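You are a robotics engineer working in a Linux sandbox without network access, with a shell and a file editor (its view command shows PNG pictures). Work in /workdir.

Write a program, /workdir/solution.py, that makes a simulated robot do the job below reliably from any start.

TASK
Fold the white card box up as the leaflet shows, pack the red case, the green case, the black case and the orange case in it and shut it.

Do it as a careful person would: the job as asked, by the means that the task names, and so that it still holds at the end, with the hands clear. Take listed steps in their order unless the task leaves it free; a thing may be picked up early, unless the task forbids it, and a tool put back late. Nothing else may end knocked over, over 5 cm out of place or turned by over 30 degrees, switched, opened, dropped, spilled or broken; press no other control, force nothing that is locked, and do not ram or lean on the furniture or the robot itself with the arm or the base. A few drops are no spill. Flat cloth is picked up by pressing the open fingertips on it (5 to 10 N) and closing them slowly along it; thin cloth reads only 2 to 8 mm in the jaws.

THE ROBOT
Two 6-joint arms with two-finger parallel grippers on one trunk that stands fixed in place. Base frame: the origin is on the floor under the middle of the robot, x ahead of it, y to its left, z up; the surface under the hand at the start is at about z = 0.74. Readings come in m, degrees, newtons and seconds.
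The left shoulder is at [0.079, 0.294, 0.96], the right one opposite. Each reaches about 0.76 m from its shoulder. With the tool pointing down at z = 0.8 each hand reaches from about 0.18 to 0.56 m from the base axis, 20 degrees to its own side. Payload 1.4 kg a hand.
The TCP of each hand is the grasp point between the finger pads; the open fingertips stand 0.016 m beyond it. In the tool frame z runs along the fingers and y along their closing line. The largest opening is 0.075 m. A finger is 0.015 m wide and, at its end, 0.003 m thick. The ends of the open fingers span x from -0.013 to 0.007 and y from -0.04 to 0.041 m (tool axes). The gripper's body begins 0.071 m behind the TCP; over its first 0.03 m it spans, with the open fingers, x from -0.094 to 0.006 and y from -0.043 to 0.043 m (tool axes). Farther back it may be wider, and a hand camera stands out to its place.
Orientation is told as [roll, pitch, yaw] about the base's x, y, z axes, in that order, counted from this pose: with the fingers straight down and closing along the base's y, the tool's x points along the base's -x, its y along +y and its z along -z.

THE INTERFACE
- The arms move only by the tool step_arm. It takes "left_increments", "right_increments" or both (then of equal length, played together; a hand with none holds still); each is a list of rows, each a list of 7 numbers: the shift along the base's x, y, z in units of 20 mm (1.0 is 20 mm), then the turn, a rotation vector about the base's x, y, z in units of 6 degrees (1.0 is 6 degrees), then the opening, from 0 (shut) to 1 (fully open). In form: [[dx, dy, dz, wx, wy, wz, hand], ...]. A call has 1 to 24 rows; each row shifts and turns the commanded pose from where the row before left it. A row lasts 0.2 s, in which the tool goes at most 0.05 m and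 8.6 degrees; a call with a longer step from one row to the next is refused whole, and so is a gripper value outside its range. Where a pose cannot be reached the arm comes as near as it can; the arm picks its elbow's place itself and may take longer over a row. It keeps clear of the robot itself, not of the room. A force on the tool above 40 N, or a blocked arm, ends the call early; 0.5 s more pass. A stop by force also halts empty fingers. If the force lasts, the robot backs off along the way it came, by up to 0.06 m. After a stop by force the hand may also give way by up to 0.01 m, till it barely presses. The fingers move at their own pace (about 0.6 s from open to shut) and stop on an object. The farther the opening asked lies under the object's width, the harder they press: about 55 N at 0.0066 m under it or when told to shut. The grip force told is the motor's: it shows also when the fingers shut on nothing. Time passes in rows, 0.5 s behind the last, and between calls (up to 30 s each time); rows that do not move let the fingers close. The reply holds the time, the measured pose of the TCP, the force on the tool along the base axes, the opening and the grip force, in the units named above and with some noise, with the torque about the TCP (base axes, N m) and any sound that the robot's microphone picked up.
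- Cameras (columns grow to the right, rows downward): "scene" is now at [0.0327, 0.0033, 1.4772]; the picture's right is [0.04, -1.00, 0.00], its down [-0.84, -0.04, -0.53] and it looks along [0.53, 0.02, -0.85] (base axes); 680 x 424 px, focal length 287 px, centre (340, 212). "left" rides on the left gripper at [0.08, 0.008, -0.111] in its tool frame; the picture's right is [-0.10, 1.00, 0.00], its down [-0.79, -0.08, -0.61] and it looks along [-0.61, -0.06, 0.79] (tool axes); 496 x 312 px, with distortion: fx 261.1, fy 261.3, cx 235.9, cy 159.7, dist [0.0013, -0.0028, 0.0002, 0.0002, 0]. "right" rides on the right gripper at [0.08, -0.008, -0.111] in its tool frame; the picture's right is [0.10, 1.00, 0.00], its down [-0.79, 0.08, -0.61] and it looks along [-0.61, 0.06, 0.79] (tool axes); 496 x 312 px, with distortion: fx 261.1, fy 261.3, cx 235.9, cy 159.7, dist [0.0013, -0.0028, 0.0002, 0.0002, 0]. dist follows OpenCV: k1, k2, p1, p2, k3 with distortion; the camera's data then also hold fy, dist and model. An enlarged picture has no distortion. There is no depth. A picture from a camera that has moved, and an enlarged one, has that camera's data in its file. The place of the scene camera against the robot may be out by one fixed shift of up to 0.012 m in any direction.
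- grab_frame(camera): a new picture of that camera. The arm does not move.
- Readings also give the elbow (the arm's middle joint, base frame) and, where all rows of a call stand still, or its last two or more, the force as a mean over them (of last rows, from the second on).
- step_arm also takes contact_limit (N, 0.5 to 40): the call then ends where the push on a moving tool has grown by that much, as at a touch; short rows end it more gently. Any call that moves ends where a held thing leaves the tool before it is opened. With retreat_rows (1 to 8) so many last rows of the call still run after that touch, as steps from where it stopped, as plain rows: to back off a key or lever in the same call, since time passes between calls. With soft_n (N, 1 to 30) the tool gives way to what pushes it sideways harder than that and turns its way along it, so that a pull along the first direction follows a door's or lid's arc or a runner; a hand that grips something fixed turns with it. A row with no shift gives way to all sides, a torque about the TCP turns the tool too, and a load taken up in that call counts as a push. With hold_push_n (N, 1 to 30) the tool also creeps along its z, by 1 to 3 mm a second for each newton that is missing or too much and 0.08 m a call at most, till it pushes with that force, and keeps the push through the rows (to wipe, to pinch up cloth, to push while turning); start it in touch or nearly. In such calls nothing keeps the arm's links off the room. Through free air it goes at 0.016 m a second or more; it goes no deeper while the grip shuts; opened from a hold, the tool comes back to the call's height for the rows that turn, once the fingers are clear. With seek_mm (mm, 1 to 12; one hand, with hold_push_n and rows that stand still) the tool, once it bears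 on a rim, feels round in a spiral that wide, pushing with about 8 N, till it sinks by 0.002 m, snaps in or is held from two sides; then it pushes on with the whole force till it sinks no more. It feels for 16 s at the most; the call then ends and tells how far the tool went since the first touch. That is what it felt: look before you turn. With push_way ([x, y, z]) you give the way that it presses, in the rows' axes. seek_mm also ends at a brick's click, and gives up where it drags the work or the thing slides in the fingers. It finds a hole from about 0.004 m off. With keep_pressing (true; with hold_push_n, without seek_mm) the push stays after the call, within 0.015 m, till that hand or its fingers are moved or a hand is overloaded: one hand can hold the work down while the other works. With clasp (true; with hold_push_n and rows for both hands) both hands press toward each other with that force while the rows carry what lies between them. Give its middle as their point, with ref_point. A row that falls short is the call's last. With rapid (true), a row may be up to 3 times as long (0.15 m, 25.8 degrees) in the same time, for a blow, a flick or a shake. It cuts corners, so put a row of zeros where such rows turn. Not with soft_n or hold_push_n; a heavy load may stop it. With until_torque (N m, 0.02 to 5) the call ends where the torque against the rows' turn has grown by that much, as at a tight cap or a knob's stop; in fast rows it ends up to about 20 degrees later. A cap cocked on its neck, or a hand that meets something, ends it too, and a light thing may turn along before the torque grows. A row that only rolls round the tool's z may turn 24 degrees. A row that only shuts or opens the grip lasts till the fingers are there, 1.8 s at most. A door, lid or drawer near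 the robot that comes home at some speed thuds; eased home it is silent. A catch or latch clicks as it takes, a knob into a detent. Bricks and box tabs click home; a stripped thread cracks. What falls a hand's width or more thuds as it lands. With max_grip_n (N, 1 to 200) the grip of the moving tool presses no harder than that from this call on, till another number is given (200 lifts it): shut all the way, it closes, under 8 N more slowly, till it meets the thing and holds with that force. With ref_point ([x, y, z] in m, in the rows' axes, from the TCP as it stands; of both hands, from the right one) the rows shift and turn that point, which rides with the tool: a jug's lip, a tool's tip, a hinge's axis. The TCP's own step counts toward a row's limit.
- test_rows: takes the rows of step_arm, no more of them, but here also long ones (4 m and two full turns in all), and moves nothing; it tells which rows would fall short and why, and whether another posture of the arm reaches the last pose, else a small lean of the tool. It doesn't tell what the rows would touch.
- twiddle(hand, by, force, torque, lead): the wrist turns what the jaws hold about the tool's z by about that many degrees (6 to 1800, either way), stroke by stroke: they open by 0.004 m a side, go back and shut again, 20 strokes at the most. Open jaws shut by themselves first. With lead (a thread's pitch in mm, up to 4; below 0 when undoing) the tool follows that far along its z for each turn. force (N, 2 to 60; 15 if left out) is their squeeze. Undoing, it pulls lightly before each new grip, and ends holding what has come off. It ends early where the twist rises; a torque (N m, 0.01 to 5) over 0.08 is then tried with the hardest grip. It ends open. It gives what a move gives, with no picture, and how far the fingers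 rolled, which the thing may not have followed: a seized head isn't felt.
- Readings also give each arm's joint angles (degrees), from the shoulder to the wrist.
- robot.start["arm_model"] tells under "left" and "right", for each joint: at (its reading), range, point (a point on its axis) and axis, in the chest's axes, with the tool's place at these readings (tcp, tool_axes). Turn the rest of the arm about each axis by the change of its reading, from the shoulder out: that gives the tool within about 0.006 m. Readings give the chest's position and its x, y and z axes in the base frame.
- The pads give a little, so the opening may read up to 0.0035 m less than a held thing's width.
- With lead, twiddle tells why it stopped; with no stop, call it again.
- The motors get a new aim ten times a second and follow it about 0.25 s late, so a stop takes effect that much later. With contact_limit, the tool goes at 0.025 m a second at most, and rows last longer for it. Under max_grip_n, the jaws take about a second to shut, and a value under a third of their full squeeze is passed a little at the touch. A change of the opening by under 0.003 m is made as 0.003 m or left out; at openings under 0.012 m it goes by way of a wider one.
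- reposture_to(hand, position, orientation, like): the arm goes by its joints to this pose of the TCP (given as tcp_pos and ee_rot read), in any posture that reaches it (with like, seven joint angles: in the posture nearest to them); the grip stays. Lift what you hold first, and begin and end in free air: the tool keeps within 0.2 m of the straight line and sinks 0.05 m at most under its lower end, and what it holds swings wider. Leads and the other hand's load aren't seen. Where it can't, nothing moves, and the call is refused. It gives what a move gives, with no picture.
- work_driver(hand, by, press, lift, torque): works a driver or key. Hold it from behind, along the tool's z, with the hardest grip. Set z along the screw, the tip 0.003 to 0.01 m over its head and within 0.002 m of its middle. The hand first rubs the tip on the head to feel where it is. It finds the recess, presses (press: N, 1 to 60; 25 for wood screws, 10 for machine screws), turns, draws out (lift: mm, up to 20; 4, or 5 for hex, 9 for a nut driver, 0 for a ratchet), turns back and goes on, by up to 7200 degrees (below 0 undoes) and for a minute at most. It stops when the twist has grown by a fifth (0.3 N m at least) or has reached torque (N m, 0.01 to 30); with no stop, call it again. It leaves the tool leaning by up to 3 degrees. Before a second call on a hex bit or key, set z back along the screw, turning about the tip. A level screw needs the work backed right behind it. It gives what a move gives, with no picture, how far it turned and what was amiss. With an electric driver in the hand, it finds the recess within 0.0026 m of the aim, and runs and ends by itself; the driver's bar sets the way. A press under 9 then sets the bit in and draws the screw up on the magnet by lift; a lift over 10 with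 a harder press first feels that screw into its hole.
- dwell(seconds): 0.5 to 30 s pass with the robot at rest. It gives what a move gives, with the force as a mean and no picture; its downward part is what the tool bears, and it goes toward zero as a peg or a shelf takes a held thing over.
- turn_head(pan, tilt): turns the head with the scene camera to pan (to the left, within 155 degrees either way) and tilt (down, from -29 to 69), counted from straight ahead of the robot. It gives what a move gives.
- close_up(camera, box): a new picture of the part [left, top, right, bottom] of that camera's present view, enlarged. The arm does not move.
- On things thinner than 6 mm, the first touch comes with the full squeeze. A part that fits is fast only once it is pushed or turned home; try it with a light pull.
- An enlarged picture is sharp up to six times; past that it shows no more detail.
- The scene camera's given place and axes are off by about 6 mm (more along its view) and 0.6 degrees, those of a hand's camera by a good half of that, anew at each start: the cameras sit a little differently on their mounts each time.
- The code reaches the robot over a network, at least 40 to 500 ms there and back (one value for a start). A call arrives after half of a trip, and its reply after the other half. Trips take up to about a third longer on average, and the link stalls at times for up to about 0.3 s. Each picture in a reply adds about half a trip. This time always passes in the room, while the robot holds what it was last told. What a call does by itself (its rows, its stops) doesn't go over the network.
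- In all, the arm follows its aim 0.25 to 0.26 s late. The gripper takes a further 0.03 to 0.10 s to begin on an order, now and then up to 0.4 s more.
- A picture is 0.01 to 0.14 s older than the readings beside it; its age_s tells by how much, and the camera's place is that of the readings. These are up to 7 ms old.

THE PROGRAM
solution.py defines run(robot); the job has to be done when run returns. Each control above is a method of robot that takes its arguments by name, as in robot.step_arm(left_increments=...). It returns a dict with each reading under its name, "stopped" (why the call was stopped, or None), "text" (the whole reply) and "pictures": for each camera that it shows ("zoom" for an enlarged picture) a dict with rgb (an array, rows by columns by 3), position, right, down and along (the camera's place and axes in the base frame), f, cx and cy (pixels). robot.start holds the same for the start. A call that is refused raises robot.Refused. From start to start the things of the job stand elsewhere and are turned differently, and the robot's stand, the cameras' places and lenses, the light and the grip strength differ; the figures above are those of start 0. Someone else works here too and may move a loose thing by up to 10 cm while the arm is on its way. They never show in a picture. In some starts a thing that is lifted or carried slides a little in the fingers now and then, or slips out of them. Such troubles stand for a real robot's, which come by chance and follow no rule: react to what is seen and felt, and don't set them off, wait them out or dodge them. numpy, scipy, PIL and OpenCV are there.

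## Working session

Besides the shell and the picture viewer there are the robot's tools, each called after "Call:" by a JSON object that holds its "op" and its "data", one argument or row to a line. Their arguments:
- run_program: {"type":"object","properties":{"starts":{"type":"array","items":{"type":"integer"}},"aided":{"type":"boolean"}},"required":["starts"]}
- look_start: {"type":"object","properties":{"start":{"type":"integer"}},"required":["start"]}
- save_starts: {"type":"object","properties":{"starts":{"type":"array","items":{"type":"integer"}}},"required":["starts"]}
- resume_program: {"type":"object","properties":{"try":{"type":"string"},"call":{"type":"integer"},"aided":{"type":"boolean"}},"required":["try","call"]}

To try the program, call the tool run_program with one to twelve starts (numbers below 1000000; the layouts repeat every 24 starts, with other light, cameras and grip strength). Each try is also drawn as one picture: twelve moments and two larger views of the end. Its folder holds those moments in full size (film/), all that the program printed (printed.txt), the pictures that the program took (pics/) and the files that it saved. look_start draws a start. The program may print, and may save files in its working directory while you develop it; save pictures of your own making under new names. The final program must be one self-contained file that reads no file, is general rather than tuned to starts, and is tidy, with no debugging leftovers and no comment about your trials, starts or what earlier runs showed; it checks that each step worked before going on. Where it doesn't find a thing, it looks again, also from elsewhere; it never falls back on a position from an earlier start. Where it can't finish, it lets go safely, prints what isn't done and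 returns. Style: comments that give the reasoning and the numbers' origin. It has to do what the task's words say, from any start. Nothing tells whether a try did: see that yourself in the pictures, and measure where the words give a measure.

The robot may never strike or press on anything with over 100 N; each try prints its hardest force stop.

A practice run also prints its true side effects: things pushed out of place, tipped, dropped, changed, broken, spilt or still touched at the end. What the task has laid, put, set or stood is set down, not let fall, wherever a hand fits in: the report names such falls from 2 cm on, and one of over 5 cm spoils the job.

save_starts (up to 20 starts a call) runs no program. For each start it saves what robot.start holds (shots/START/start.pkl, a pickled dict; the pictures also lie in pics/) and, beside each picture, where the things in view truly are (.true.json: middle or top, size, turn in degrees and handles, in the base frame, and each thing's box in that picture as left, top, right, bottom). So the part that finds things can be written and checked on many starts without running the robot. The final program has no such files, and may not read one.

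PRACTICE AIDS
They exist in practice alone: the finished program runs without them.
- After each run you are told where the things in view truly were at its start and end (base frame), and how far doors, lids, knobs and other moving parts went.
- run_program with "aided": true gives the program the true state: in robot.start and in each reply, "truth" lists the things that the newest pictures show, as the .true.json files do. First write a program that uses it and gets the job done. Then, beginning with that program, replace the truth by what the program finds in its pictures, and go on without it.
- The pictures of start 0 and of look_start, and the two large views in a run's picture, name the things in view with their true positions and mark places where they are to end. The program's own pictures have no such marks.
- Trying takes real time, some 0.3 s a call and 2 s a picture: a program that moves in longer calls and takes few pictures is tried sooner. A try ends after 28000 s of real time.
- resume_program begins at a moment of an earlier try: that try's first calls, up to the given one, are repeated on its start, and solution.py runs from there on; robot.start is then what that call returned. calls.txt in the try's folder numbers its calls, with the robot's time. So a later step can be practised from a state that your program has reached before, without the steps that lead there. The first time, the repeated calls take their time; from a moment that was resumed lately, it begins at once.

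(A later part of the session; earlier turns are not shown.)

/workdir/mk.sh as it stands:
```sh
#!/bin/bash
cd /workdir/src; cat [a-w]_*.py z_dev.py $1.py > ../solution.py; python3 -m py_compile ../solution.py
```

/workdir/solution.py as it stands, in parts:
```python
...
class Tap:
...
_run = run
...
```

```bash
cd /workdir && cat src/z_dev.py && cat src/n_job.py
```

```text
import pickle, glob, sys, time
from PIL import Image
np.set_printoptions(precision=2, suppress=True, linewidth=200)
PEEK = ()
class Tap:
    def __init__(s, robot, n=0):
        s._r = robot; s.n = n; s.start = robot.start; s.Refused = robot.Refused; s.truth = robot.start.get('truth'); s.t = 0
    def __getattr__(s, name):
        f = getattr(s._r, name)
        def g(**k):
            s.n += 1
            r = f(**k)
            if r.get('pictures'): s.truth = r.get('truth')
            s.t = r.get('time', s.t)
            for line in r.get('text', '').split('\n'):
                if 'heard' in line or 'click' in line: log('   <<', s.n, name, line[:100])
            return r
        return g
def checkpoint(j, name):
    d = {k: v for k, v in j.__dict__.items() if k not in ('robot', 'crease', 'reply')}
    pickle.dump((j.robot.n, plainify(d)), open(f'ck_{name}.pkl', 'wb'))
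def plainify(o):
    if type(o).__name__ in ('Arm', 'Way', 'Frame', 'View', 'Surroundings'): return {'__c': type(o).__name__, 'd': plainify({k: v for k, v in o.__dict__.items() if k != 'smooth'})}
    if type(o) is dict: return {k: plainify(v) for k, v in o.items()}
    if isinstance(o, (list, tuple)): return type(o)(plainify(v) for v in o)
    return o
def revive(o):
    if type(o) is dict and '__c' in o:
        c = globals()[o['__c']]; x = c.__new__(c); x.__dict__.update(revive(o['d']))
        if o['__c'] == 'View': x.smooth = cv2.GaussianBlur(x.rgb.astype(np.float32), (0, 0), 0.7)
        if o['__c'] == 'Frame': x.__dict__.setdefault('base', 0.)
        return x
    if type(o) is dict: return {k: revive(v) for k, v in o.items()}
    if isinstance(o, (list, tuple)): return type(o)(revive(v) for v in o)
    return o
def restore(robot, run, name):
    n, d = pickle.load(open(glob.glob(f'/workdir/runs/{run}*/ck_{name}.pkl')[0], 'rb'))
    j = Job.__new__(Job); j.robot = Tap(robot, n); j.__dict__.update(revive(d)); return j
TRUE = {n: 'white card box ' + n.replace('wing', 'lid wing').replace('flap', 'lid flap') for n in PANELS}
def true_box(t):
    b = [o for o in t if o['name'] == 'white card box'][0]
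    yaw = rad(b['yaw'] + 90); P = []; Q = []
    for n in ('left side', 'right side', 'front wall', 'back wall'):
        for o in t:
            if o['name'] == TRUE[n]: P.append(PANELS[n][1][:2]); Q.append(o['pivot'][:2])
    P = np.array(P + [[0, 0]]); Q = np.array(Q + [b['centre'][:2]])
    f = least_squares(lambda x: np.r_[(P @ rot_z(x[2])[:2, :2].T + x[:2] - Q).ravel(), (x[2] - yaw) * .06], [*b['centre'][:2], yaw]).x
    return Frame(*f), b['tilt']
def short(n): return ''.join(w[0] for w in n.split()) if ' ' in n else n
def true_angles(j): return {n: o['now'] for n in PANELS for o in j.robot.truth or [] if o['name'] == TRUE[n] and 'now' in o}
def log(*a):
    with open('log.txt', 'a') as f: print(*a, file=f)
def trace(j, c, level=1):
    if level == 2: c = j.crease
    a = j.arm[c.hand]
    log('    ' * level, short(c.name), c.hand[0], (np.array(c.finger(a)) * 1000).round(), 'miss', (a.miss() @ c.site.R * 1000).round(), 'sh', round(c.shift * 1000, 1), round(c.table * 1000, 1), 'push', (a.goal.push @ c.site.R)[::2].round(1), 'gap', round(a.gap * 1000, 1))
def peek(j, name):
    if PEEK is not True and not any(p in name for p in PEEK): return
    j.k = getattr(j, 'k', 0) + 1
    v = j.look_at(j.box(PANELS[name][1] + np.array([[.07, .07, 0], [-.07, -.07, .05]])), 0); Image.fromarray(v.rgb).save(f'p{j.k:02d}.png')
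    log('        peek', j.k, ' '.join(f"{short(n)}={a:.0f}" for n, a in true_angles(j).items() if abs(a) > .5))
Body.peek = peek; Body.trace = trace
def keep(j, v, box, angles, *misfit):
    j.s = getattr(j, 's', 0) + 1
    Image.fromarray(v.rgb).save(f's{j.s:02d}.png')
    pickle.dump(plainify(dict(view=v, box=box, angles=angles, truth=j.robot.truth, prior=(j.box, j.guesses(), sorted(j.loose)))), open(f's{j.s:02d}.pkl', 'wb'))
    t = true_angles(j); e = ''
    if any(o['name'] == 'white card box' for o in j.robot.truth or []):
        b = true_box(j.robot.truth)[0]; e = np.array([(box.x - b.x) * 1000, (box.y - b.y) * 1000, deg(wrap(box.yaw - b.yaw))]).round(1)
    log(f' s{j.s}', box, e, np.round(misfit, 2), ' '.join(f"{short(n)}={angles[n]:.0f}" + (f"/{t[n]:.0f}" if n in t and abs(t[n] - angles[n]) > 2.5 else '') for n in PANELS if angles[n] and n in j.loose or abs(t.get(n, 0) - angles[n]) > 4))
class Stop(Exception): pass
STOP = None
def report(j, steps):
    j.p = getattr(j, 'p', 0) + 1
    checkpoint(j, j.p)
    log(f'P{j.p} call {j.robot.n} t {j.robot.t:.0f} cpu {time.process_time():.0f}:', steps[:1], j.tries[steps[0]] if steps else '')
    if STOP and STOP(j, steps): raise Stop()
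_print = print
def print(*a, **k):
    _print(*a, **k)
    if 'file' not in k: log('!!', *a)
_run = run
def wall(j, tag=''):
    j.look_at(j.box(PANELS['wall top'][1] + np.array([[.05, .05, 0], [-.05, -.05, .05]])), 0)
    t = true_angles(j); a = [t.get(n, np.nan) for n in WALL]
    log('        wall', tag, a, 'edge', round(1000 * folded('inner wall', np.array([[-.1515, 0, 0]]), dict(zip(WALL, a)))[0, 2], 1))


# ---------------------------------------------------------------- the job

# The leaflet's steps, each with the angle at which its panel must rest before the next one works.
FOLDS = {"left side": 62, "right side": 62, "left front ear": 72, "right front ear": 72, "left back ear": 85, "right back ear": 85,
         "wall top": 25, "front wall": 80, "right wing": 87, "left wing": 87, "flap": 33}
WALL = ("front wall", "wall top", "inner wall")
# Yaw, pitch, roll and height of the left hand for views of the blank: every wrist joint gets turned.
LOOKS = [(-30, -10, 0, .10), (0, -5, 22, .12), (20, -22, -10, .11), (-45, -25, -15, .13),
         (-85, -10, 0, .11), (-70, -5, 25, .13), (-40, 12, 0, .12)]


class Job(Carrier):
    """Look, do the first step that is still undone, and look again."""

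    def __init__(self, robot):
        super().__init__(robot)
        self.tries = Counter()
        self.loose = set()      # panels that have been worked on and may stand at any angle
        self.last = None        # the step whose outcome has yet to be seen

    def views(self):
        """The head's view of the table; then, while something is missing, the hands' views from above it."""
        yield self.overview
        yield self.look("scene")
        for hand in HANDS:
            self.fly({hand: Way((0.33, 0.2 * SIDE[hand], 0.95), from_angles(0, 10, 0), GAP)})
            view = self.look(hand)
            self.park()
            yield view

    def look_at_blank(self, hand):
        """Views of the flat blank from several poses of a hand, and of its fingertips."""
        s, middle, shots, tips = SIDE[hand], self.box(0.03, 0, 0), [], []
        for yaw, pitch, roll, height in LOOKS:
            R = from_angles(s * roll, pitch, s * yaw)
            sight = R @ self.mount[hand][1] @ unit([0, -0.2, 1])
            way = Way(middle + sight * (height + 0.12) / sight[2] - R @ self.mount[hand][0], R, GAP)
            shifts = [k * 0.02 * unit([*direction, 0]) for k in range(7) for direction in ((0.06, 0.3 * s) - way.p[:2], (1, 0))]
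            way = next((w for w in map(way.moved, shifts) if self.room(hand, [w], self.obstacles()) > 0.012), None)
            paths = way and self.flight({hand: way}, tries=2)
            if paths:
                self.travel(paths)
                view = fit_camera(self.look(hand), self.box)
                if view:
                    shots.append((hand, self.arm[hand].q, view))
                    found = self.see_fingertips(hand, view, self.box) if len(tips) < 3 else None
                    tips += [] if found is None else [found]
        self.park()
        return shots, tips

    def calibrate(self):
        """The blank's known outline serves as a target for all three cameras, and so for both arms."""
        self.park()
        self.robot.turn_head(pan=0, tilt=60)
        for _ in range(3):
            self.look("scene")
            self.see_box()
            self.around = Surroundings(self.overview, self.box, self.angles, [])
            outline = self.box(extent(self.angles))
            scene = self.look_at(outline, 10)
            (left, left_tips), (right, right_tips) = map(self.look_at_blank, HANDS)
            before, after = fit_camera(scene, self.box), fit_camera(self.look_at(outline, 10), self.box)
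            if before and after and abs(after.pixel(outline) - before.pixel(outline)).max() < 2 and min(len(left), len(right)) >= 3:
                self.box = self.solve_calibration(left + right, {"left": left_tips, "right": right_tips}, scene, before, self.box)
                return
        raise Trouble("the hands get no steady view of the blank")

    def guesses(self):
        """The angles as they were, and what the last step may have made of them."""
        changes = []
        if self.last in ("wall top", "front wall"):
            changes = [dict(zip(WALL, a)) for a in ((6, 0, 0), (25, 10, 3), (45, 5, 0), (25, 45, 5), (40, 55, 25), (54, 75, 45), (62, 55, 38), (75, 70, 25))]
            changes = [{**change, **dict.fromkeys(SIDES, min(76, *(self.angles[name] for name in SIDES)))} for change in changes] + [LOCKED]
        elif self.last == "lid":
            changes = [{"back wall": wall, "lid": lid, "flap": 85 if wall + lid > 150 else min(self.angles["flap"], 60)}
                       for wall, lid in ((0, 0), (25, 0), (46, 0), (46, 30), (50, 45), (70, 55), (85, 70), (88, 82), (88, 93))]
        elif self.last in PANELS:
            changes = [{self.last: angle} for angle in range(0, 111, 12)]
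        return [self.angles] + [{**self.angles, **change} for change in changes]

    def see_box(self):
        guesses, box, views = self.guesses(), self.box, self.views()
        for attempt in range(5):
            if box is not None:
                sight = Sight(self.look_at(box(np.vstack([extent(guess) for guess in guesses])), 12))
                box, angles = sight.fit(box, guesses, sorted(self.loose))
                showing, beyond = sight.misfit(box, angles)
                keep(self, sight.view, box, angles, showing, beyond)  #dev
                if showing < 1.0 and beyond < 4 and sight.view.inside(sight.view.pixel(box(extent(angles))), 0).all():
                    self.note_box(box)
                    self.angles, self.last = angles, None
                    return
            view = next(views, None)
            if view is None:
                break
            box = search_box(view, self.angles if box is None else angles)
        raise Trouble("the box is not to be seen")

    def see_case(self, name):
        known = self.cases.pop(name, None)
        for view in self.views():
            for guess in search_case(view, name):
                on_card = distances(guess.origin, self.box(footprint(self.angles)))[0] < 0.02 and abs(self.box.local(guess.origin)[1]) < 0.08
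                guess = Frame(guess.x, guess.y, 0, CARD * on_card)
                off = np.linalg.norm(guess.origin - known.origin) if known else np.inf
                seen = off > 0.005 and fit_case(self.look_at(guess(2 * CASE_CORNERS)), name, guess)
                # A wall's shadow can spoil the outline; a patch of the right colour in the known place will do then.
                if seen or off < 0.011:
                    self.cases[name] = seen or known
                    return
        raise Trouble(f"the {name} case is not to be seen")

    def survey(self):
        self.park()
        self.look("scene")
        self.see_box()
        if self.angles["front wall"] > FOLDS["front wall"]:
            self.angles.update(LOCKED)
            self.loose -= LOCKED.keys()
        if self.tries["lid"] == 0:
            for name in SHARES:
                self.see_case(name)
        self.around = Surroundings(self.overview, self.box, self.angles, self.cases.values())

    def undone(self):
        """The steps that are left, in order. After two tries a panel may rest 8 degrees short."""
        if self.angles["back wall"] + self.angles["lid"] >= 175:
            return []
        folds = [name for name, angle in FOLDS.items() if self.angles[name] < angle - 8 * (self.tries[name] >= 2 and name not in WALL)]
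        return folds * (self.tries["lid"] == 0) + [name for name in SHARES if not self.packed(name)] + ["lid"]

    def methods(self, step):
        """How a step is planned, and how it is done."""
        if step == "wall top":
            return lambda _: self.plan_fold("front wall"), self.kink
        if step == "front wall":
            return self.plan_roll, self.roll
        if step == "lid":
            return self.plan_lid, self.close_lid
        return (self.plan_ear, self.fold_ear) if "ear" in step else (self.plan_fold, self.fold)

    def stations(self):
        """Where the box is best worked on: lengthwise for sides and ears, then crosswise with its lid to the left."""
        lengthwise = Frame(0.41, 0, 0) if abs(self.box.yaw) < np.pi / 2 else Frame(0.43, 0, np.pi)
        return lengthwise, Frame(np.clip(self.around.front + 0.15, 0.36, 0.42), 0.02, np.pi / 2)

    def places(self, step):
        """Places for the box, the best first. Its present one wins if it is nearly as good."""
        lengthwise, crosswise = self.stations()
        if step in ("wall top", "front wall", "lid"):
            best = crosswise
        elif self.tries["wall top"] == 0 and max(self.angles[name] for name in SIDES) > 55:
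            best = lengthwise
        else:
            best = self.box
        grid = [Frame(f.x + dx, f.y + dy, f.yaw + rad(spin)) for f in (lengthwise, crosswise)
                for dx, dy, spin in product(np.arange(-0.06, 0.13, 0.02), np.arange(-0.09, 0.1, 0.03), (0, 12, -12, 25, -25))]
        places = [(best.distance(place), place) for place in grid if place.distance(self.box) > 0.015]
        for _, place in sorted(places + [(best.distance(self.box) - 0.035, self.box)], key=lambda option: option[0]):
            if place is self.box or self.clearance(place) > 0.02:
                yield place

    def plan_step(self, step):
        """The step, its plan, and how to bring the box to the place for it (None if it is there)."""
        here = self.box
        steps = [name for name in self.undone() if name in SIDES] if step in SIDES else [step]
        for place in list(self.places(step))[:200]:
            for step in steps:
                self.box, self.wary = place, 0.003 * (place is not here)
                try:
                    plan = self.methods(step)[0](step)
                    self.box, self.wary = here, 0.0
                    return step, plan, None if place is here else self.plan_carry(place)
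                except Trouble:
                    continue
                finally:
                    self.box, self.wary = here, 0.0
        raise Trouble(f"there is no place where the hands get at the {step}")

    def advance(self, step):
        """One action toward a step: clear a case away, slide the box, or do the step itself."""
        if step in SHARES:
            self.tries[step] += 1
            return self.pack(step)
        if step == "lid" and self.angles["back wall"] + self.angles["lid"] > 158:
            self.tries[step] += 1
            self.last = step
            return self.press_lid()
        step, plan, carry = self.plan_step(step)
        low = [w.p + s * w.R[:, 1] * w.gap / 2 for w in plan.work for s in (-1, 0, 1)]
        low = np.array([p for p in low if p[2] < TABLE + 0.022]).reshape(-1, 3)
        swept = np.vstack([place(footprint(self.angles)) for place in (carry[2] if carry else [self.box])])
        for name, case in self.cases.items():
            in_the_way = distances(case.origin, low)[0] < 0.048 or distances(case.origin, swept)[0] < (0.04 if carry else 0.018)
            if in_the_way and not (self.packed(name) and self.angles["front wall"] == 90):
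                later = np.vstack([place(footprint({}) * 1.2) for place in self.stations()[bool(self.tries["wall top"]):]])
                return self.set_aside(name, np.vstack([low, swept]), later)
        if carry:
            log('  carry', carry[0], carry[2][-1], len(carry[2]))  #dev
            return self.carry(*carry)
        self.tries[step] += 1
        self.last = step
        self.loose |= set(WALL if step in WALL else ("back wall", "lid") if step == "lid" else [step])
        self.methods(step)[1](plan)

    def recover(self):
        """Stop pushing, set down what is held, open the fingers a little and draw back."""
        for hand, arm in self.arm.items():
            if arm.goal.p[2] < TABLE + 0.15:
                holding = bool(arm.goal.gap == 0 and arm.gap > 0.025)
                here = Way(*arm.pose(), arm.goal.gap)
                opened = Way(gap=min(max(arm.gap + 0.014 * (arm.gap > 0.001), arm.goal.gap), GAP))
                moves = [(here, {})] + [(Way([*here.p[:2], TABLE + 0.008]), {"contact_limit": 6})] * holding + [(opened, {"rest": 2})]
                for way, options in moves + [(None, {})]:
                    with suppress(Trouble):
                        self.move({hand: way or arm.goal.moved(-0.02 * arm.goal.R[:, 2] + [0, 0, 0.01])}, step=0.006, **options)

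    def work(self):
        """Step by step, till all is done. A clean run takes about 25 actions."""
        troubles = 0
        for _ in range(90):
            try:
                self.survey()
                steps = self.undone()
                report(self, steps)  #dev
                if not steps:
                    return
                if self.tries[steps[0]] >= 6:
                    break
                self.advance(steps[0])
            except Trouble as trouble:
                troubles += 1
                if troubles > 15:
                    raise
                print("Trying again:", trouble)
                self.recover()
        raise Trouble("more tries bring no progress")


def run(robot):
    job = Job(robot)
    try:
        job.calibrate()
        job.work()
        print("The box is folded, packed and shut.")
    except Trouble as trouble:
        print(f"Giving up: {trouble}. Not done: {', '.join(job.undone())}.")
        job.recover()
        with suppress(Trouble):
            job.park()
```

```bash
cd /workdir && cat > src/x0.py <<'EOF'
PEEK = ('front wall', 'back wall')
def run(robot):
    _run(Tap(robot))
EOF
./mk.sh x0 && tail -5 solution.py && cat sm.sh ll.sh && cat src/b_move.py
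```

```text
    t = true_angles(j); a = [t.get(n, np.nan) for n in WALL]
    log('        wall', tag, a, 'edge', round(1000 * folded('inner wall', np.array([[-.1515, 0, 0]]), dict(zip(WALL, a)))[0, 2], 1))
PEEK = ('front wall', 'back wall')
def run(robot):
    _run(Tap(robot))
#!/bin/bash
# sm.sh RUN: one line of steps for each start of a batch
for d in /workdir/runs/$1_*; do echo -n "$(basename $d): "; python3 - $d <<'PY'
import sys,re
o=[];last=''
for l in open(sys.argv[1]+'/log.txt'):
    m=re.match(r"P(\d+) call (\d+) t (\d+).*\[(.*)\]",l)
    if m:
        n=m[4].strip("'"); n=''.join(w[0] for w in n.split()) if ' ' in n else n
        o.append(f"{m[1]}:{n or 'DONE t'+m[3]}")
    elif l.startswith('  carry'): o[-1]+='(C)'
    elif l.startswith('  aside'): o[-1]+='(A)'
    elif l.startswith('!!') and 'is folded' not in l: o.append('['+l[3:].strip().replace('Trying again: ','')[:130]+']')
    elif '<<' in l: o.append('<'+l.split('heard')[-1].strip(': \n')[:20]+'>')
    elif l.startswith('LOST'): o.append('L')
    elif 'peek' in l: last=l.split(None,2)[-1].strip()
print(' '.join(o),'|',last if 'DONE' in ''.join(o) else '')
PY
done
#!/bin/bash
# ll.sh [from] [to]: the last run's log
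./lg.sh ${R:-$(ls runs | tail -1)} "${1:-[0-9]*}" $2 | sed -e 's/ sh .* push/ push/' -e '/peek/s/ [lr]be=[0-9]*//g'


# ---------------------------------------------------------------- motion

STIFFNESS = np.array([80.0, 80, 80, 10, 10, 10])        # N m per radian, from pressing on a table
GIVE = rad([0, 0, 0, 0.8, 0.8, 0.8])                    # per N m: what the wrist gives unread
SOFTEST = 180                                           # N per m, across the tool
FRICTION = rad([0.25, 0.62, 0.40, 0.25, 0.35, 0.35])    # how far a moving joint trails its command


class Way:
    """A waypoint: place and axes of the fingers' end, opening (m), push on the work (N)."""

    def __init__(self, p=None, R=None, gap=None, push=(0, 0, 0)):
        self.p = None if p is None else np.array(p, float)
        self.R, self.gap, self.push = R, gap, np.array(push, float)

    def after(self, last):
        return Way(last.p if self.p is None else self.p, last.R if self.R is None else self.R,
                   last.gap if self.gap is None else self.gap, self.push)

    def toward(self, other, t):
        return Way(self.p + t * (other.p - self.p), turn(t * turn_vector(other.R @ self.R.T)) @ self.R,
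                   self.gap + t * (other.gap - self.gap), self.push + t * (other.push - self.push))

    def moved(self, *shift):
        return Way(self.p + np.ravel(shift), self.R, self.gap)


def dense(ways, step):
    """The same path with its waypoints about step (m) apart."""
    far = np.r_[0, np.cumsum([np.linalg.norm(b.p - a.p) for a, b in zip(ways, ways[1:])])]
    at = np.interp(np.linspace(0, far[-1], int(far[-1] / step) + 2), far, np.arange(len(ways)))
    return [ways[i].toward(ways[i + 1], t - i) for t, i in zip(at, np.minimum(at.astype(int), len(ways) - 2))]


def bending(hand, q, push):
    """How far the command must lie beyond the joints for this push."""
    points, axes, p, _ = chain(hand, q)
    return np.cross(axes, p - points) @ push * (1 / STIFFNESS + GIVE)


class Arm:
    """One arm: where it truly is, and the commands that bring it to a true pose."""

    def __init__(self, hand, reply):
        self.hand = hand
        self.offset = np.zeros(6)      # true joint angles less their readings
        self.shift = np.zeros(3)       # true place of the arm's foot less the nominal one
        self.droop = np.zeros(6)       # readings less commands, apart from friction
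        self.read(reply)
        self.restart()

    def read(self, reply):
        R = from_angles(*reply[self.hand + "_ee_rot"])
        self.told = (np.array(reply[self.hand + "_tcp_pos"]) + R @ TIP, R)
        self.q = inverse(self.hand, *self.told)
        if self.q is None:
            self.q = rad(np.delete(reply[self.hand + "_joint angles"], 2))
        self.gap = reply[self.hand + "_opening"]
        self.force = np.array(reply[self.hand + "_wrist_force"])  #dev

    def restart(self):
        """At the start and after a stop the robot's command is the pose that it reads."""
        self.command, self.q_command = self.told, self.q.copy()
        self.q_aim, self.way = self.q.copy(), np.zeros(6)
        self.goal = Way(*self.pose(), min(self.gap, GAP))

    def true(self, q):
        p, R = forward(self.hand, q + self.offset)
        return p + self.shift, R

    def joints(self, p, R):
        q = inverse(self.hand, p - self.shift, R)
        return None if q is None else q - self.offset

    def spare(self, p, R):
        """Degrees left to the nearest joint limit; a nearly straight elbow counts as one."""
        q = self.joints(p, R)
        return -90.0 if q is None else deg(min((q - LOW).min(), (HIGH - q).min(), q[2] - rad(22)))

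    def pose(self):
        torque = STIFFNESS * (self.q - self.q_command - self.droop + self.way * FRICTION)
        return self.true(self.q + sag(self.hand, self.q) + GIVE * torque)

    def reading_for(self, p, R):
        if self.spare(p, R) < -3:
            raise Trouble(f"the {self.hand} hand can't reach {np.round(p, 3)}")
        q = self.joints(p, R)
        return q - sag(self.hand, q + self.offset)

    def row(self, goal):
        """The row that leads on to goal, with friction and the wanted push allowed for."""
        q = self.reading_for(goal.p, goal.R)
        self.way = np.clip(self.way + (q - self.q_aim) / rad(0.15), -1, 1)
        self.q_aim, self.goal = q, goal
        return self.row_to(q + self.way * FRICTION - self.droop + bending(self.hand, q, goal.push))

    def row_to(self, q):
        self.q_command = np.clip(q, LOW + 0.005, HIGH - 0.005)
        (p0, R0), (p, R) = self.command, forward(self.hand, self.q_command)
        self.command = (p, R)
        shift, spin = (p - R @ TIP) - (p0 - R0 @ TIP), turn_vector(R @ R0.T)
        return [*(shift / 0.02).tolist(), *(deg(spin) / 6).tolist(), float(np.clip(self.goal.gap / GAP, 0, 1))]

    def trial_rows(self, ways, shift):
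        """The rows for these waypoints, with nothing changed in the arm's state."""
        twin = copy(self)
        return [twin.row(Way(w.p + shift, w.R, w.gap, w.push)) for w in ways]

    def miss(self):
        return self.pose()[0] - self.goal.p


class Body:
    """Both arms, moved together along waypoints."""

    def __init__(self, robot):
        self.robot = robot
        self.arm = {h: Arm(h, robot.start) for h in HANDS}

    def send(self, rows, **options):
        """One row a step for each hand; gives the number of steps done before the fingers lost touch."""
        pieces, steps = {h: [] for h in rows}, []
        for i, step in enumerate(np.array(list(rows.values())).swapaxes(0, 1)):
            count = int(max(np.linalg.norm(step[:, :3], axis=1).max() / 2.4, np.linalg.norm(step[:, 3:6], axis=1).max() / 1.4)) + 1
            for h, row in zip(rows, step):
                pieces[h] += [[*(row[:6] / count).tolist(), float(row[6])]] * count
            steps += [i] * count
        size = int(np.ceil(len(steps) / np.ceil(len(steps) / 24)))
        for i in range(0, len(steps), size):
            self.reply = self.robot.step_arm(**{h + "_increments": r[i:i + size] for h, r in pieces.items()}, **options)
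            for arm in self.arm.values():
                arm.read(self.reply)
            stop = self.reply["stopped"] or "".join(line for line in self.reply["text"].split("\n") if "out of reach" in line)
            if stop:
                for h in rows:
                    self.arm[h].restart()
                if "left the tool" not in stop:
                    raise Trouble(f"a move was cut short: {stop}")
                log("LOST", stop)  #dev
                return steps[min(i + int(re.search(r"row (\d+)", stop).group(1)), len(steps)) - 1]
        return steps[-1] + 1

    def move(self, paths, step=0.015, spin=5.0, rest=0, carrying=False, **options):
        """Straight lines through each hand's waypoints, step (m) and spin (degrees) a row at most."""
        paths = {h: [p] if isinstance(p, Way) else p for h, p in paths.items()}
        last = {h: self.arm[h].goal for h in paths}
        goals = {h: [] for h in paths}
        for i in range(max(map(len, paths.values()))):
            ends = {h: p[i].after(last[h]) if i < len(p) else last[h] for h, p in paths.items()}
            count = max(max(np.linalg.norm(e.p - last[h].p) / step,
                            deg(np.linalg.norm(turn_vector(e.R @ last[h].R.T))) / spin,
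                            np.linalg.norm(e.push - last[h].push) / 3,
                            abs(e.gap - last[h].gap) / 0.025, 1) for h, e in ends.items())
            count = int(np.ceil(count - 1e-6))
            for h, e in ends.items():
                goals[h] += [last[h].toward(e, (k + 1) / count) for k in range(count)]
            last = ends
        for h in paths:
            for g in goals[h]:
                self.arm[h].reading_for(g.p, g.R)
        goals = {h: g + g[-1:] * rest for h, g in goals.items()}
        # Card that slides between the fingers ends a call as a lost load does; the move then goes on.
        for _ in range(8):
            done = self.send({h: [self.arm[h].row(g) for g in goals[h]] for h in paths}, **options)
            goals = {h: g[done:] for h, g in goals.items()}
            if not any(goals.values()):
                return
            if carrying:
                break
        raise Trouble("what the hand held has left it")

    def travel(self, paths, **options):
        """A brisk move through free air; the miss at its end tells how the arm droops."""
        self.move(paths, step=0.03, spin=6.0, **options)
        for h in paths:
            arm = self.arm[h]
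            arm.droop += 0.35 * np.clip(arm.q - arm.q_aim, -0.03, 0.03)

    def follow(self, hand, ways, most=2.2, backing=None):
        """Creep along close waypoints against a load that is known only roughly.

        Each step aims just beyond where the finger has got to, and its lag or lead corrects the
        push, so the soft arm never winds up far enough to shoot ahead.
        """
        arm, places = self.arm[hand], np.array([w.p for w in ways])
        ahead = [unit(d) for d in np.gradient(places, axis=0)]
        expected = [max(w.push @ d, 1.0) for w, d in zip(ways, ahead)]
        here, more = 0, 0.0
        self.move({hand: ways[0]}, step=0.004)
        for _ in range(2 * len(ways) + 10):
            way, direction, size = ways[here + 1], ahead[here + 1], expected[here + 1]
            extra = np.r_[direction[:2], min(direction[2], 0.55 * np.hypot(*direction[:2]))]   # friction lifts no more than that
            goals = {hand: Way(way.p, way.R, way.gap, way.push + more * (extra / (extra @ direction) if more > 0 else direction))}
            if backing:
                goals.update(backing(goals[hand]))
            self.move(goals)
            self.trace(hand, 2)  #dev
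            more = max(more - SOFTEST * arm.miss() @ direction, -size)
            distance = np.linalg.norm(places - arm.pose()[0], axis=1)
            here = distance.argmin()
            if here == len(ways) - 1:
                return True
            if distance[here] > 0.014 or more + size > most * max(expected):
                break
        return False

    def settle(self, hands, within=0.0015, tries=3):
        """Take up what is left of the miss, in free air."""
        for _ in range(tries):
            rows = {}
            for h in hands:
                arm = self.arm[h]
                if np.linalg.norm(arm.miss()) > within:
                    error = arm.q_aim - arm.q
                    way = np.where(abs(error) > rad(0.2), np.sign(error), arm.way)
                    q = arm.q_command + np.where(way * arm.way < 0, (way - arm.way) * FRICTION * 0.8, 0)
                    arm.way = way
                    rows[h] = [arm.row_to(q + np.where(abs(error) > rad(0.12), 0.8 * error, 0))]
            if not rows:
                return
            self.send(rows)
```

```bash
cd /workdir && cat src/d_model.py src/g_plan.py src/h_fold.py
```

```text
# ---------------------------------------------------------------- the box's panels
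# Each panel: parent, middle of its crease, the way it extends from there, and its outline when
# flat (mm). The creases lie in the middle of the card's thickness.

def mirrored(half):
    return half + [(u, -v) for u, v in half[::-1]]


def box_panels():
    panels = {
        "floor": (None, (0, 0), (1, 0), mirrored([(-61.5, 86.5), (61.5, 86.5)])),
        "front wall": ("floor", (-61.5, 0), (-1, 0), mirrored([(-104.5, 87), (-61.5, 87)])),
        "wall top": ("front wall", (-104.5, 0), (-1, 0), mirrored([(-111.5, 84), (-104.5, 84)])),
        "inner wall": ("wall top", (-111.5, 0), (-1, 0), mirrored([(-151.5, 80.8), (-111.5, 84)])),
        "back wall": ("floor", (61.5, 0), (1, 0), mirrored([(61.5, 86.5), (104.5, 86.5)])),
        "lid": ("back wall", (104.5, 0), (1, 0), mirrored([(104.5, 82.5), (216.5, 82.5)])),
        "flap": ("lid", (216.5, 0), (1, 0), mirrored([(216.5, 77.3), (251.3, 65)]))}
    for name, s in SIDE.items():
        for part, (parent, crease, out, outline) in {
            "side": ("floor", (0, 86.5), (0, 1), [(-58.5, 86.5), (-58.5, 129.5), (58.5, 129.5), (58.5, 86.5)]),
            "front ear": (name + " side", (-58.5, 108.7), (-1, 0),
                          [(-58.5, 90), (-113, 90), (-113, 117.8), (-93.3, 127.5), (-58.5, 127.5)]),
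            "back ear": (name + " side", (58.5, 108.7), (1, 0),
                         [(58.5, 127.5), (89, 127.5), (108.8, 117.6), (108.8, 90), (58.5, 90)]),
            "wing": ("lid", (173, 82.5), (0, 1), [(111.5, 82.5), (116.5, 95.2), (125, 103), (135.5, 109.8),
                                                  (149, 116.6), (197, 116.6), (210.3, 82.5)])}.items():
            flip = np.array([1, s])
            panels[f"{name} {part}"] = (parent, crease * flip, out * flip, outline * flip)
    return {name: (parent, np.r_[crease, 1.5] / 1000, np.r_[out, 0.0], np.c_[outline, np.full(len(outline), 1.5)] / 1000)
            for name, (parent, crease, out, outline) in panels.items()}


PANELS = box_panels()
SIDES = ("left side", "right side")
# Once its tabs are in their slots, the front wall holds these panels square.
LOCKED = dict.fromkeys(SIDES + ("left front ear", "right front ear", "front wall", "wall top", "inner wall"), 90.0)


def family(name):
    """A panel and all that hang on it."""
    return [name] + [n for child in PANELS if PANELS[child][0] == name for n in family(child)]


def folding(name, angles):
    """Turn and shift that take a panel from the flat blank to its place at these crease angles."""
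    parent, crease, out, _ = PANELS[name]
    if parent is None:
        return np.eye(3), np.zeros(3)
    R, t = folding(parent, angles)
    bend = turn(np.cross(out, [0, 0, 1.0]) * rad(angles.get(name, 0)))
    return R @ bend, R @ (crease - bend @ crease) + t


def folded(name, points, angles):
    R, t = folding(name, angles)
    return points @ R.T + t


EDGES = {name: np.insert(rim_points(panel[3][:, :2], 0.008, 0.004, 0)[0], 2, CARD / 2, axis=1) for name, panel in PANELS.items()}


def extent(angles, leave=()):
    """Points along the panels' edges, in the box frame."""
    return np.vstack([folded(name, points, angles) for name, points in EDGES.items() if name not in leave])


def standing_edges(angles, leave=()):
    points = extent(angles, leave)
    return points[points[:, 2] > 0.006]


# ---------------------------------------------------------------- keeping clear

PARK = {h: Way((0.27, 0.40 * SIDE[h], 0.93), DOWN) for h in HANDS}   # out of the head camera's way
NOTHING = np.zeros((0, 3))
# Balls along the upper arm, forearm and wrist: shares of the six joints' points, then the radius.
LINK_BALLS = np.array([[0, .4, .6, 0, 0, 0, .04], [0, 0, 1, 0, 0, 0, .05], [0, 0, .8, .2, 0, 0, .04],
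                       [0, 0, .6, .4, 0, 0, .04], [0, 0, .4, .6, 0, 0, .045], [0, 0, .2, .8, 0, 0, .055],
                       [0, 0, 0, 1, 0, 0, .055], [0, 0, 0, .5, .5, 0, .055], [0, 0, 0, 0, 1, 0, .055]])
# One hand's tool and its key waypoints, the other hand's hold, and the flight that takes both there.
Plan = namedtuple("Plan", "tool work hold paths")


def other(hand):
    return HANDS[hand == "left"]


def apart(a, b):
    """The least distance between two sets of balls."""
    return (np.linalg.norm(a[0][:, :, None] - b[0][:, None], axis=3) - a[1][:, None] - b[1]).min()


def finger_room(way, points):
    """About how far the nearest of these points is from the hand, by the gripper's given sizes."""
    if len(points) == 0:
        return 1.0
    x, y, z = ((points - way.p) @ way.R).T
    y, back = abs(y) - way.gap / 2, -z
    thickness = np.interp(back, [0, 0.028, 0.08], [0.002, 0.007, 0.025])
    finger = np.max([z, x - 0.007, (-0.005 - back - x) * 0.7, -0.09 - x, y - thickness, -y], axis=0)
    body = np.max([0.085 - back, x - 0.01, -0.096 - x, y - 0.04], axis=0)
    camera = np.linalg.norm(np.c_[x - 0.08, y + way.gap / 2, z + 0.127], axis=1) - 0.026
    return min(finger.min(), body.min(), camera.min())


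def tool_at(point, R, gap=0.0, finger=0, push=(0, 0, 0)):
    """The waypoint that puts the lowest corner of a fingertip (0: of both, shut) at a point."""
    corner = np.array([-0.006 * np.clip(R[2, 0] / 0.1, -1, 1), finger * gap / 2, 0])
    return Way(point - R @ corner, R, gap, push)


def best_of(options):
    """The rest of the option whose first entry, a score, is highest and above zero."""
    score, *choice = max(options, key=lambda option: option[0], default=(0,))
    if score <= 0:
        raise Trouble("there is no room for the hands")
    return choice


class Hands(Eyes):
    """Moves from place to place, and the hold on the box."""

    def __init__(self, robot):
        super().__init__(robot)
        self.box, self.angles, self.cases, self.around = None, dict.fromkeys(PANELS, 0.0), {}, None
        self.wary = 0.0     # margin added for a place that the box has yet to be brought to

    def balls(self, hand, *ways):
        """Centres and radii of balls round the arm at these waypoints, the fingers' ends left out.

        There are two sets of centres: the true pose, and the command, which lies beyond it under
        a push. The robot's own check for self-contact goes by the command.
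        """
        arm, true, told, radii = self.arm[hand], [], [], []
        for way in ways:
            g = way.gap * 500
            on_tool = np.array([(-45, 0, -112, 50), (-45, 0, -150, 38), (80, 0, -127, 24), (35, 0, -125, 14)] + [
                ball for s in (1, -1) for ball in
                [(-10, s * (g + 3), -25, 16), (-22, s * (g + 8), -55, 28), (-40, s * (g + 8), -95, 32)]]) / 1000
            q = arm.joints(way.p, way.R)
            for found, angles, shift in ((true, q + arm.offset, arm.shift), (told, q + bending(hand, q, way.push), 0)):
                joints, _, p, R = chain(hand, angles)
                found.append(np.vstack([p + on_tool[:, :3] @ R.T, LINK_BALLS[:, :6] @ joints]) + shift)
            radii.append(np.r_[on_tool[:, 3], LINK_BALLS[:, 6]])
        return np.array([np.vstack(true), np.vstack(told)]), np.concatenate(radii)

    def room(self, hand, ways, points=NOTHING):
        """The least margin (m) to joint limits, the robot's plate, the table, the wall and these points."""
        least = min(self.arm[hand].spare(w.p, w.R) - 2 for w in ways) * 0.002
        for way in ways:
            if least < self.wary:
                break
            centres, radii = self.balls(hand, way)
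            plate = np.hypot(np.maximum(centres[..., 0] - 0.155, 0), np.maximum(centres[..., 2] - 0.895, 0)) - radii
            table = (centres[0, :, 2] - radii)[:4] - TABLE - 0.025
            wall = 0.52 - centres[0, :, 1] - radii
            least = min(least, plate.min(), table.min(), wall.min(), finger_room(way, points) + self.wary)
        return least - self.wary

    def obstacles(self, leave=(), changes={}):
        """Points on what stands up of the box, and on the other things near it."""
        near = self.around.points[np.linalg.norm(self.around.points - self.box.origin, axis=1) < 0.42]
        return np.vstack([self.box(standing_edges({**self.angles, **changes}, leave)), near])

    def swing(self, hand, a, b):
        """Waypoints from a to b with the joints turning evenly."""
        arm = self.arm[hand]
        qa, qb = arm.joints(a.p, a.R), arm.joints(b.p, b.R)
        if qa is None or qb is None:
            return [b]
        count = int(deg(abs(qb - qa).max()) / 4) + 1
        ways = []
        for t in np.arange(1, count + 1) / count:
            p, R = arm.true(qa + t * (qb - qa))
            p[2] = max(p[2], a.p[2] + t * (b.p[2] - a.p[2]))
            ways.append(self.drawn_in(hand, Way(p, R, a.gap + t * (b.gap - a.gap))))
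        return ways

    def drawn_in(self, hand, way):
        """The waypoint, brought nearer to the shoulder if the arm is too short for it."""
        inward = unit([0.06 - way.p[0], 0.3 * SIDE[hand] - way.p[1], 0])
        ways = (way.moved(k * 0.005 * inward) for k in range(24))
        return next((w for w in ways if self.arm[hand].spare(w.p, w.R) > 1), way)

    def raised(self, hand, way):
        """The same pose, above the box and the other things."""
        height = TABLE + max(0.085, standing_edges(self.angles)[:, 2].max(initial=0) + 0.035)
        return self.drawn_in(hand, way.moved(0, 0, max(height - way.p[2], 0)))

    def routes(self, hand, start, end):
        """Ways up, across and down: direct, drawn aside, and by the parking place."""
        first, last = self.raised(hand, start), self.raised(hand, end)
        aside = [self.raised(hand, w.moved(0, 0.06 * SIDE[hand], 0)) for w in (first, last)]
        for stops in ([], aside, [PARK[hand].after(end)]):
            if all(self.arm[hand].spare(w.p, w.R) > 0 for w in stops):
                across = [w for a, b in zip([first] + stops, stops + [last]) for w in self.swing(hand, a, b)]
                yield [first] + across + [end.moved(0, 0, 0)]

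    def flights(self, ends):
        """Paths that take one hand or both to their waypoints, together or in turn: the roomiest first."""
        options = {h: self.routes(h, self.arm[h].goal, ends[h]) if h in ends else [[self.arm[h].goal]] for h in HANDS}
        options = [[(route, [self.balls(h, w) for w in route], min([self.room(h, [w]) for w in route[1:-2:2]] + [0.0]))
                    for route in routes if all(self.arm[h].joints(w.p, w.R) is not None for w in route)]
                   for h, routes in options.items()]
        found = []
        for (left, left_balls, left_room), (right, right_balls, right_room) in product(*options):
            n, m = len(left), len(right)
            orders = [(np.linspace(0, n - 1, max(n, m)).round(), np.linspace(0, m - 1, max(n, m)).round()),
                      (np.arange(n + m - 1), np.arange(n + m - 1) - n + 1), (np.arange(n + m - 1) - m + 1, np.arange(n + m - 1))]
            for i, k in orders[:3 if len(ends) == 2 else 1]:
                i, k = np.clip(i, 0, n - 1).astype(int), np.clip(k, 0, m - 1).astype(int)
                gaps = [apart(left_balls[a], right_balls[b]) for a, b in zip(i[::2], k[::2])]
                tight = np.sum(np.maximum(0.05 - np.array(gaps), 0) ** 2)
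                paths = {"left": [left[a] for a in i], "right": [right[b] for b in k]}
                found.append((10 * tight - left_room - right_room + 2e-4 * len(i), {h: paths[h] for h in ends}))
        return [paths for _, paths in sorted(found, key=lambda option: option[0])]

    def allowed(self, paths, then):
        """Ask the robot whether it would pass through these poses, each hand a little nearer to the other."""
        rows = {}
        try:
            for h, path in paths.items():
                count = min(len(path), 24 - len(then.get(h, [])))
                ways = [path[i] for i in np.linspace(0, len(path) - 1, count).round().astype(int)] + then.get(h, [])
                rows[h + "_increments"] = self.arm[h].trial_rows(ways, [0, -(0.003 + self.wary) * SIDE[h] * bool(then), 0])
            text = self.robot.test_rows(**rows)["text"]
        except (self.robot.Refused, Trouble) as refusal:
            text = f"fall short: {refusal}"
        if "fall short" in text: log('      ', text[:200].replace('\n', ' '))  #dev
        return "fall short" not in text

    def flight(self, ends, then={}, tries=8):
        """The first of the flights that the robot allows, along with the work that is to follow; or None."""
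        return next((paths for paths in self.flights(ends)[:tries] if self.allowed(paths, then)), None)

    def fly(self, ends):
        paths = self.flight(ends)
        if paths is None:
            raise Trouble("there is no free way for the arms")
        self.travel(paths)

    def reach(self, hand, options):
        """Fly to the start of the best waypoints among these options (score, waypoints) that the robot allows."""
        for score, ways in sorted(options, key=lambda option: -option[0])[:8]:
            paths = self.flight({hand: ways[0]}, {hand: ways}, 3) if score > 0 else None
            if paths:
                self.travel(paths)
                return ways
        raise Trouble(f"there is no room for the {hand} hand")

    def park(self, hands=HANDS):
        ends = {h: PARK[h].after(self.arm[h].goal) for h in hands if np.linalg.norm(self.arm[h].goal.p - PARK[h].p) > 0.02}
        if ends:
            self.fly(ends)

    def holds(self, hand, spots, force):
        """Poses for pressing on one of these spots of the card, each with its margin and a cost."""
        points = self.obstacles()
        for (rank, spot), yaw, roll, pitch in product(enumerate(spots), range(-120, 121, 30), (-35, -20, 0, 20, 35), (-25, -12, 0, 15)):
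            way = tool_at(self.box(*spot, CARD), from_angles(roll, pitch, yaw), push=(0, 0, -force))
            yield min(self.room(hand, [way], points), self.on_table(way.p)), 2e-5 * np.hypot(roll, pitch) + 0.001 * rank, way

    def on_table(self, point):
        return point[0] - self.around.front - 0.012 - self.wary

    def team_up(self, tools, holds):
        """Join the best tools (score, tool, work) of each hand with the other hand's holds that keep clear of the work."""
        options = []
        for hand in HANDS:
            best = sorted((option for option in tools if option[0] > 0 and option[1].hand == hand), key=lambda option: -option[0])[:2]
            usable = [(margin, cost, way, self.balls(other(hand), way)) for margin, cost, way in holds(other(hand)) if margin > 0] if best else []
            for score, tool, work in best:
                busy, pairs = self.balls(hand, *work), []
                for margin, cost, way, there in usable:
                    gap = apart(there, busy) - self.wary
                    if gap > 0:
                        pairs.append((score + min(margin, gap, 0.015) + 0.05 * min(gap, 0.05) - cost, tool, work, way))
                options += sorted(pairs, key=lambda option: -option[0])[:3]
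        return self.confirm(options)

    def confirm(self, options):
        """The best of the options (score, tool, work, hold) that the robot itself would go through."""
        for score, tool, work, hold in sorted(options, key=lambda option: -option[0])[:8]:
            ends = {tool.hand: work[0].moved(0, 0, 0.01), other(tool.hand): hold.moved(0, 0, 0.012)}
            paths = self.flight(ends, {tool.hand: work, other(tool.hand): [hold] * len(work)}, 2)
            if paths:
                log('  plan', round(score, 4), tool.hand, {k: v for k, v in vars(tool).items() if k in ('flip', 'lean', 'pitch')})  #dev
                return Plan(tool, work, hold, paths)
        raise Trouble("there is no room for the hands")

    def check_box(self):
        """Has the box stayed where it was seen? If not, the table shows inside its outline."""
        view = self.look_at(self.box(extent(self.angles)))
        showing = Sight(view).misfit(self.box, self.angles)[0]
        log('  check', round(showing, 2))  #dev
        if showing > 1.5:
            raise Moved("the box has been moved")

    def take_hold(self, plan):
        """Both hands to the work; one then presses the box on the table with its shut fingers."""
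        hand = other(plan.tool.hand)
        self.travel(plan.paths)
        self.settle([hand])
        self.check_box()
        self.move({hand: [plan.hold.moved(0, 0, 0), plan.hold]}, step=0.005)

    def let_go(self, hand):
        self.move({hand: [Way(), self.arm[hand].goal.moved(0, 0, 0.01)]})


# ---------------------------------------------------------------- folding a panel up from the table
# A crease springs back to about 0.6 x (its farthest bend - 12 degrees), so sides and wings are
# bent as far as they go. The flap is bent to 90 only: it has to point down into the box later.

def fold_recipe(name):
    """Spots for the holding hand (box frame), its force, and the angle to bend to."""
    away = -np.sign(PANELS[name][1][1])
    if "side" in name:
        return [(0, 0.035 * away), (0, 0.01 * away)], 16, 133
    if "wing" in name:
        return [(0.135, 0.03 * away), (0.135, 0), (0.17, 0.03 * away)], 22, 176
    if name == "flap":
        return [(0.13, 0), (0.13, 0.04), (0.13, -0.04)], 22, 90
    return [(0.02, 0), (0.02, 0.02), (0.02, -0.02), (0.03, 0)], 16, 78


class Crease:
    """Waypoints for one finger's inner face at a crease, in the upright plane across it.

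    flip picks the finger, and lean tilts the hand along the crease. r is the distance outward
    from the crease and z the height above the table.
    """

    def __init__(self, box, name, hand, flip, lean, along=0.0):
        _, middle, out, outline = PANELS[name]
        self.name, self.hand, self.flip, self.lean, self.along = name, hand, flip, lean, along
        self.site = Frame(*box(middle)[:2], box.yaw + np.arctan2(out[1], out[0]))
        self.length = max(((PANELS[n][3] - middle) @ out).max() for n in family(name))
        # Force at the edge that makes the crease yield: it takes 1.2 N m for each metre of its length.
        self.lift = 1.2 * np.ptp(outline @ np.cross([0, 0, 1], out)) / self.length
        self.press = min(2 + 2.7 * self.lift, 15)
        self.table, self.shift, self.rest = 0.0, 0.0, 0.0   # what touching has told of z and r; the angle at rest

    def at(self, r, z, push=(0, 0), tilt=9, gap=0.045):
        R = self.site.R @ rot_y(rad(tilt)) @ rot_x(rad(-self.flip * self.lean)) @ from_angles(0, 0, -90 * self.flip)
        return tool_at(self.site(r + self.shift, self.along, z + self.table), R, gap, self.flip, self.site.R @ [push[0], 0, push[1]])

    def finger(self, arm):
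        """r and z of the working fingertip."""
        p, R = arm.pose()
        r, _, z = self.site.local(2 * p - tool_at(p, R, arm.goal.gap, self.flip).p)
        return r - self.shift, z - self.table

    def strain(self, angle):
        """The share of its full resistance that the crease gives at an angle."""
        return np.clip((angle - self.rest) / (0.7 * self.rest + 14), 0, 1)

    def edge(self, angle, depth, press):
        """The fingertip depth below the panel's edge, pressing toward the crease and lifting by friction."""
        c, s = np.cos(rad(angle)), np.sin(rad(angle))
        lift = self.lift * (self.strain(angle) if self.rest else min(1, 0.5 + angle / 20)) * (1 - angle / 500)
        return self.at(self.length * c + CARD / 2 * s - 0.1 * depth, self.length * s - depth, (-press * c - lift * s, -press * s + lift * c))

    def down(self, angle, effort=1.0):
        """The fingertip on the panel's outer face, pushing about square to it.

        The push leans toward the crease while the panel is upright, so that the finger gets a
        deeper hold, and away from it later, so that the finger doesn't slide off backward.
        """
        c, s = np.cos(rad(angle)), np.sin(rad(angle))
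        force, reach = effort * self.lift / 0.66, 0.66 * self.length
        inward = np.interp(angle, [90, 120, 160], [0.25, 0, -0.25])
        return self.at(reach * c + CARD / 2 * s, reach * s + CARD / 2 * (1 - c), force * np.array([-s - inward * c, c - inward * s]))

    def work(self, top):
        """The key poses of the fold."""
        ways = [self.at(self.length + 0.012, 0), self.edge(25, 0, self.press), self.edge(min(top, 90), 0.012, 0)]
        if self.name == "front wall":
            return ways + [self.at(0.046, 0.01, tilt=-17), self.at(0.013, 0.047, tilt=0), self.at(0.006, 0.025, tilt=0)]
        return ways + [self.down(min(top, 150))]


class Folder(Hands):
    """One hand holds the card down, and a finger of the other folds a panel."""

    def plan_fold(self, name):
        spots, force, top = fold_recipe(name)
        points, tools = self.obstacles(family(name)), []
        for hand, flip, lean in product(HANDS, (1, -1), (0, 12, 24, -12, -24)):
            crease = Crease(self.box, name, hand, flip, lean)
            work = crease.work(top)
            margin = min(self.room(hand, work, points), 0.012, self.on_table(crease.site(crease.length + 0.012, 0, 0)))
            tools.append((margin * (1 - abs(lean) / 120), crease, work))
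        return self.team_up(tools, lambda hand: self.holds(hand, spots, force))

    def fold(self, plan):
        crease = plan.tool
        self.take_hold(plan)
        self.bend(crease, self.loosen(crease), fold_recipe(crease.name)[2])
        self.let_go(other(crease.hand))

    def reach_edge(self, crease, angle, depth):
        """Bring the fingertip to the edge of a panel that stands at this angle; a flat one along the table."""
        hand = crease.hand
        r, z = crease.length * np.cos(rad(angle)), crease.length * np.sin(rad(angle)) - depth
        down = 0 if angle else -2
        self.move({hand: [crease.at(r + 0.012, z), crease.at(r + 0.010, z, (0, down))]}, step=0.005)
        if down:
            crease.table += crease.finger(self.arm[hand])[1]
        self.move({hand: crease.at(r, z, (-1, down / 2))}, step=0.004)

    def pry(self, crease, top):
        """Lift a flat panel's edge by friction to top degrees, and ease it down again."""
        hand, length, angle, aim, more = crease.hand, crease.length, 0.0, 0.0, 0.0
        self.reach_edge(crease, 0, 0)
        self.move({hand: crease.at(length, 0, (-crease.press, -2))})
        for _ in range(15):
            aim = np.clip(angle + 5, aim, top + 2)
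            way = crease.edge(aim, 0, crease.press)
            way.push[2] += more
            self.move({hand: way})
            self.trace(crease)  #dev
            r, z = crease.finger(self.arm[hand])
            if np.hypot(r, z) < length - 0.01:
                self.move({hand: [crease.at(r, z + 0.005), crease.at(length + 0.012, z + 0.005)]})
                raise Trouble(f"the finger slipped off the {crease.name}")
            angle = deg(np.arcsin(min(z / length, 1)))
            if angle > top:
                break
            more -= SOFTEST * self.arm[hand].miss()[2]
        self.move({hand: [crease.edge(3, 0, 0.7 * crease.press), crease.at(length + 0.010, 0.003)]}, step=0.004)
        self.peek(crease.name)  #dev

    def loosen(self, crease):
        """Pry a flat panel far enough that a gap of 5 mm or more stays under its edge; gives its angle then."""
        if crease.length * np.sin(rad(self.angles[crease.name])) > 0.012:
            return self.angles[crease.name]
        # The finger holds on an edge up to a slope of 30 degrees. The front wall's three creases
        # share that bend, so it takes a first small lift, which lets the finger in a little deeper.
        for top in (13, 27) if crease.name == "front wall" else (25,):
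            self.pry(crease, top)
        return 4.5 if crease.name == "front wall" else 8

    def bend(self, crease, start, top):
        """Get under the raised edge, push the panel on to top degrees, and ease it back.

        Let go at once, the panel snaps back and loses some of its set.
        """
        hand, length = crease.hand, crease.length
        depth = min(length * np.sin(rad(start)) - 0.001, 0.35 * length)
        crease.rest = start

        def lifting(angle):
            return crease.edge(angle, depth, crease.lift * np.interp(angle, [20, 60], [1.5, 0.3]))

        self.reach_edge(crease, start, depth)
        if start < 25:
            self.move({hand: lifting(start)}, step=0.004)
            crease.shift += np.clip(crease.finger(self.arm[hand])[0] - length * np.cos(rad(start + 5)), -0.006, 0.006)
        ways = [lifting(a) for a in np.arange(start, 60, 8.0)]
        ways += [crease.down(a, crease.strain(a) * np.interp(a, [85, 115], [0.85, 1]))
                 for a in np.linspace(max(start, 80), min(top, 164), 9)]
        self.crease = crease  #dev
        if self.follow(hand, dense(ways, 0.004)) and top > 164:
            self.move({hand: crease.down(top, 1.7)}, step=0.0015)
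        self.trace(crease); self.peek(crease.name)  #dev
        r, z = crease.finger(self.arm[hand])
        reached = min(deg(np.arctan2(z, r)) % 360, top)
        crease.rest = 0.6 * (reached - 12)
        self.move({hand: [crease.down(a, 0.8 * crease.strain(a)) for a in np.linspace(reached - 10, max(crease.rest - 20, 10), 6)]}, step=0.003)
```

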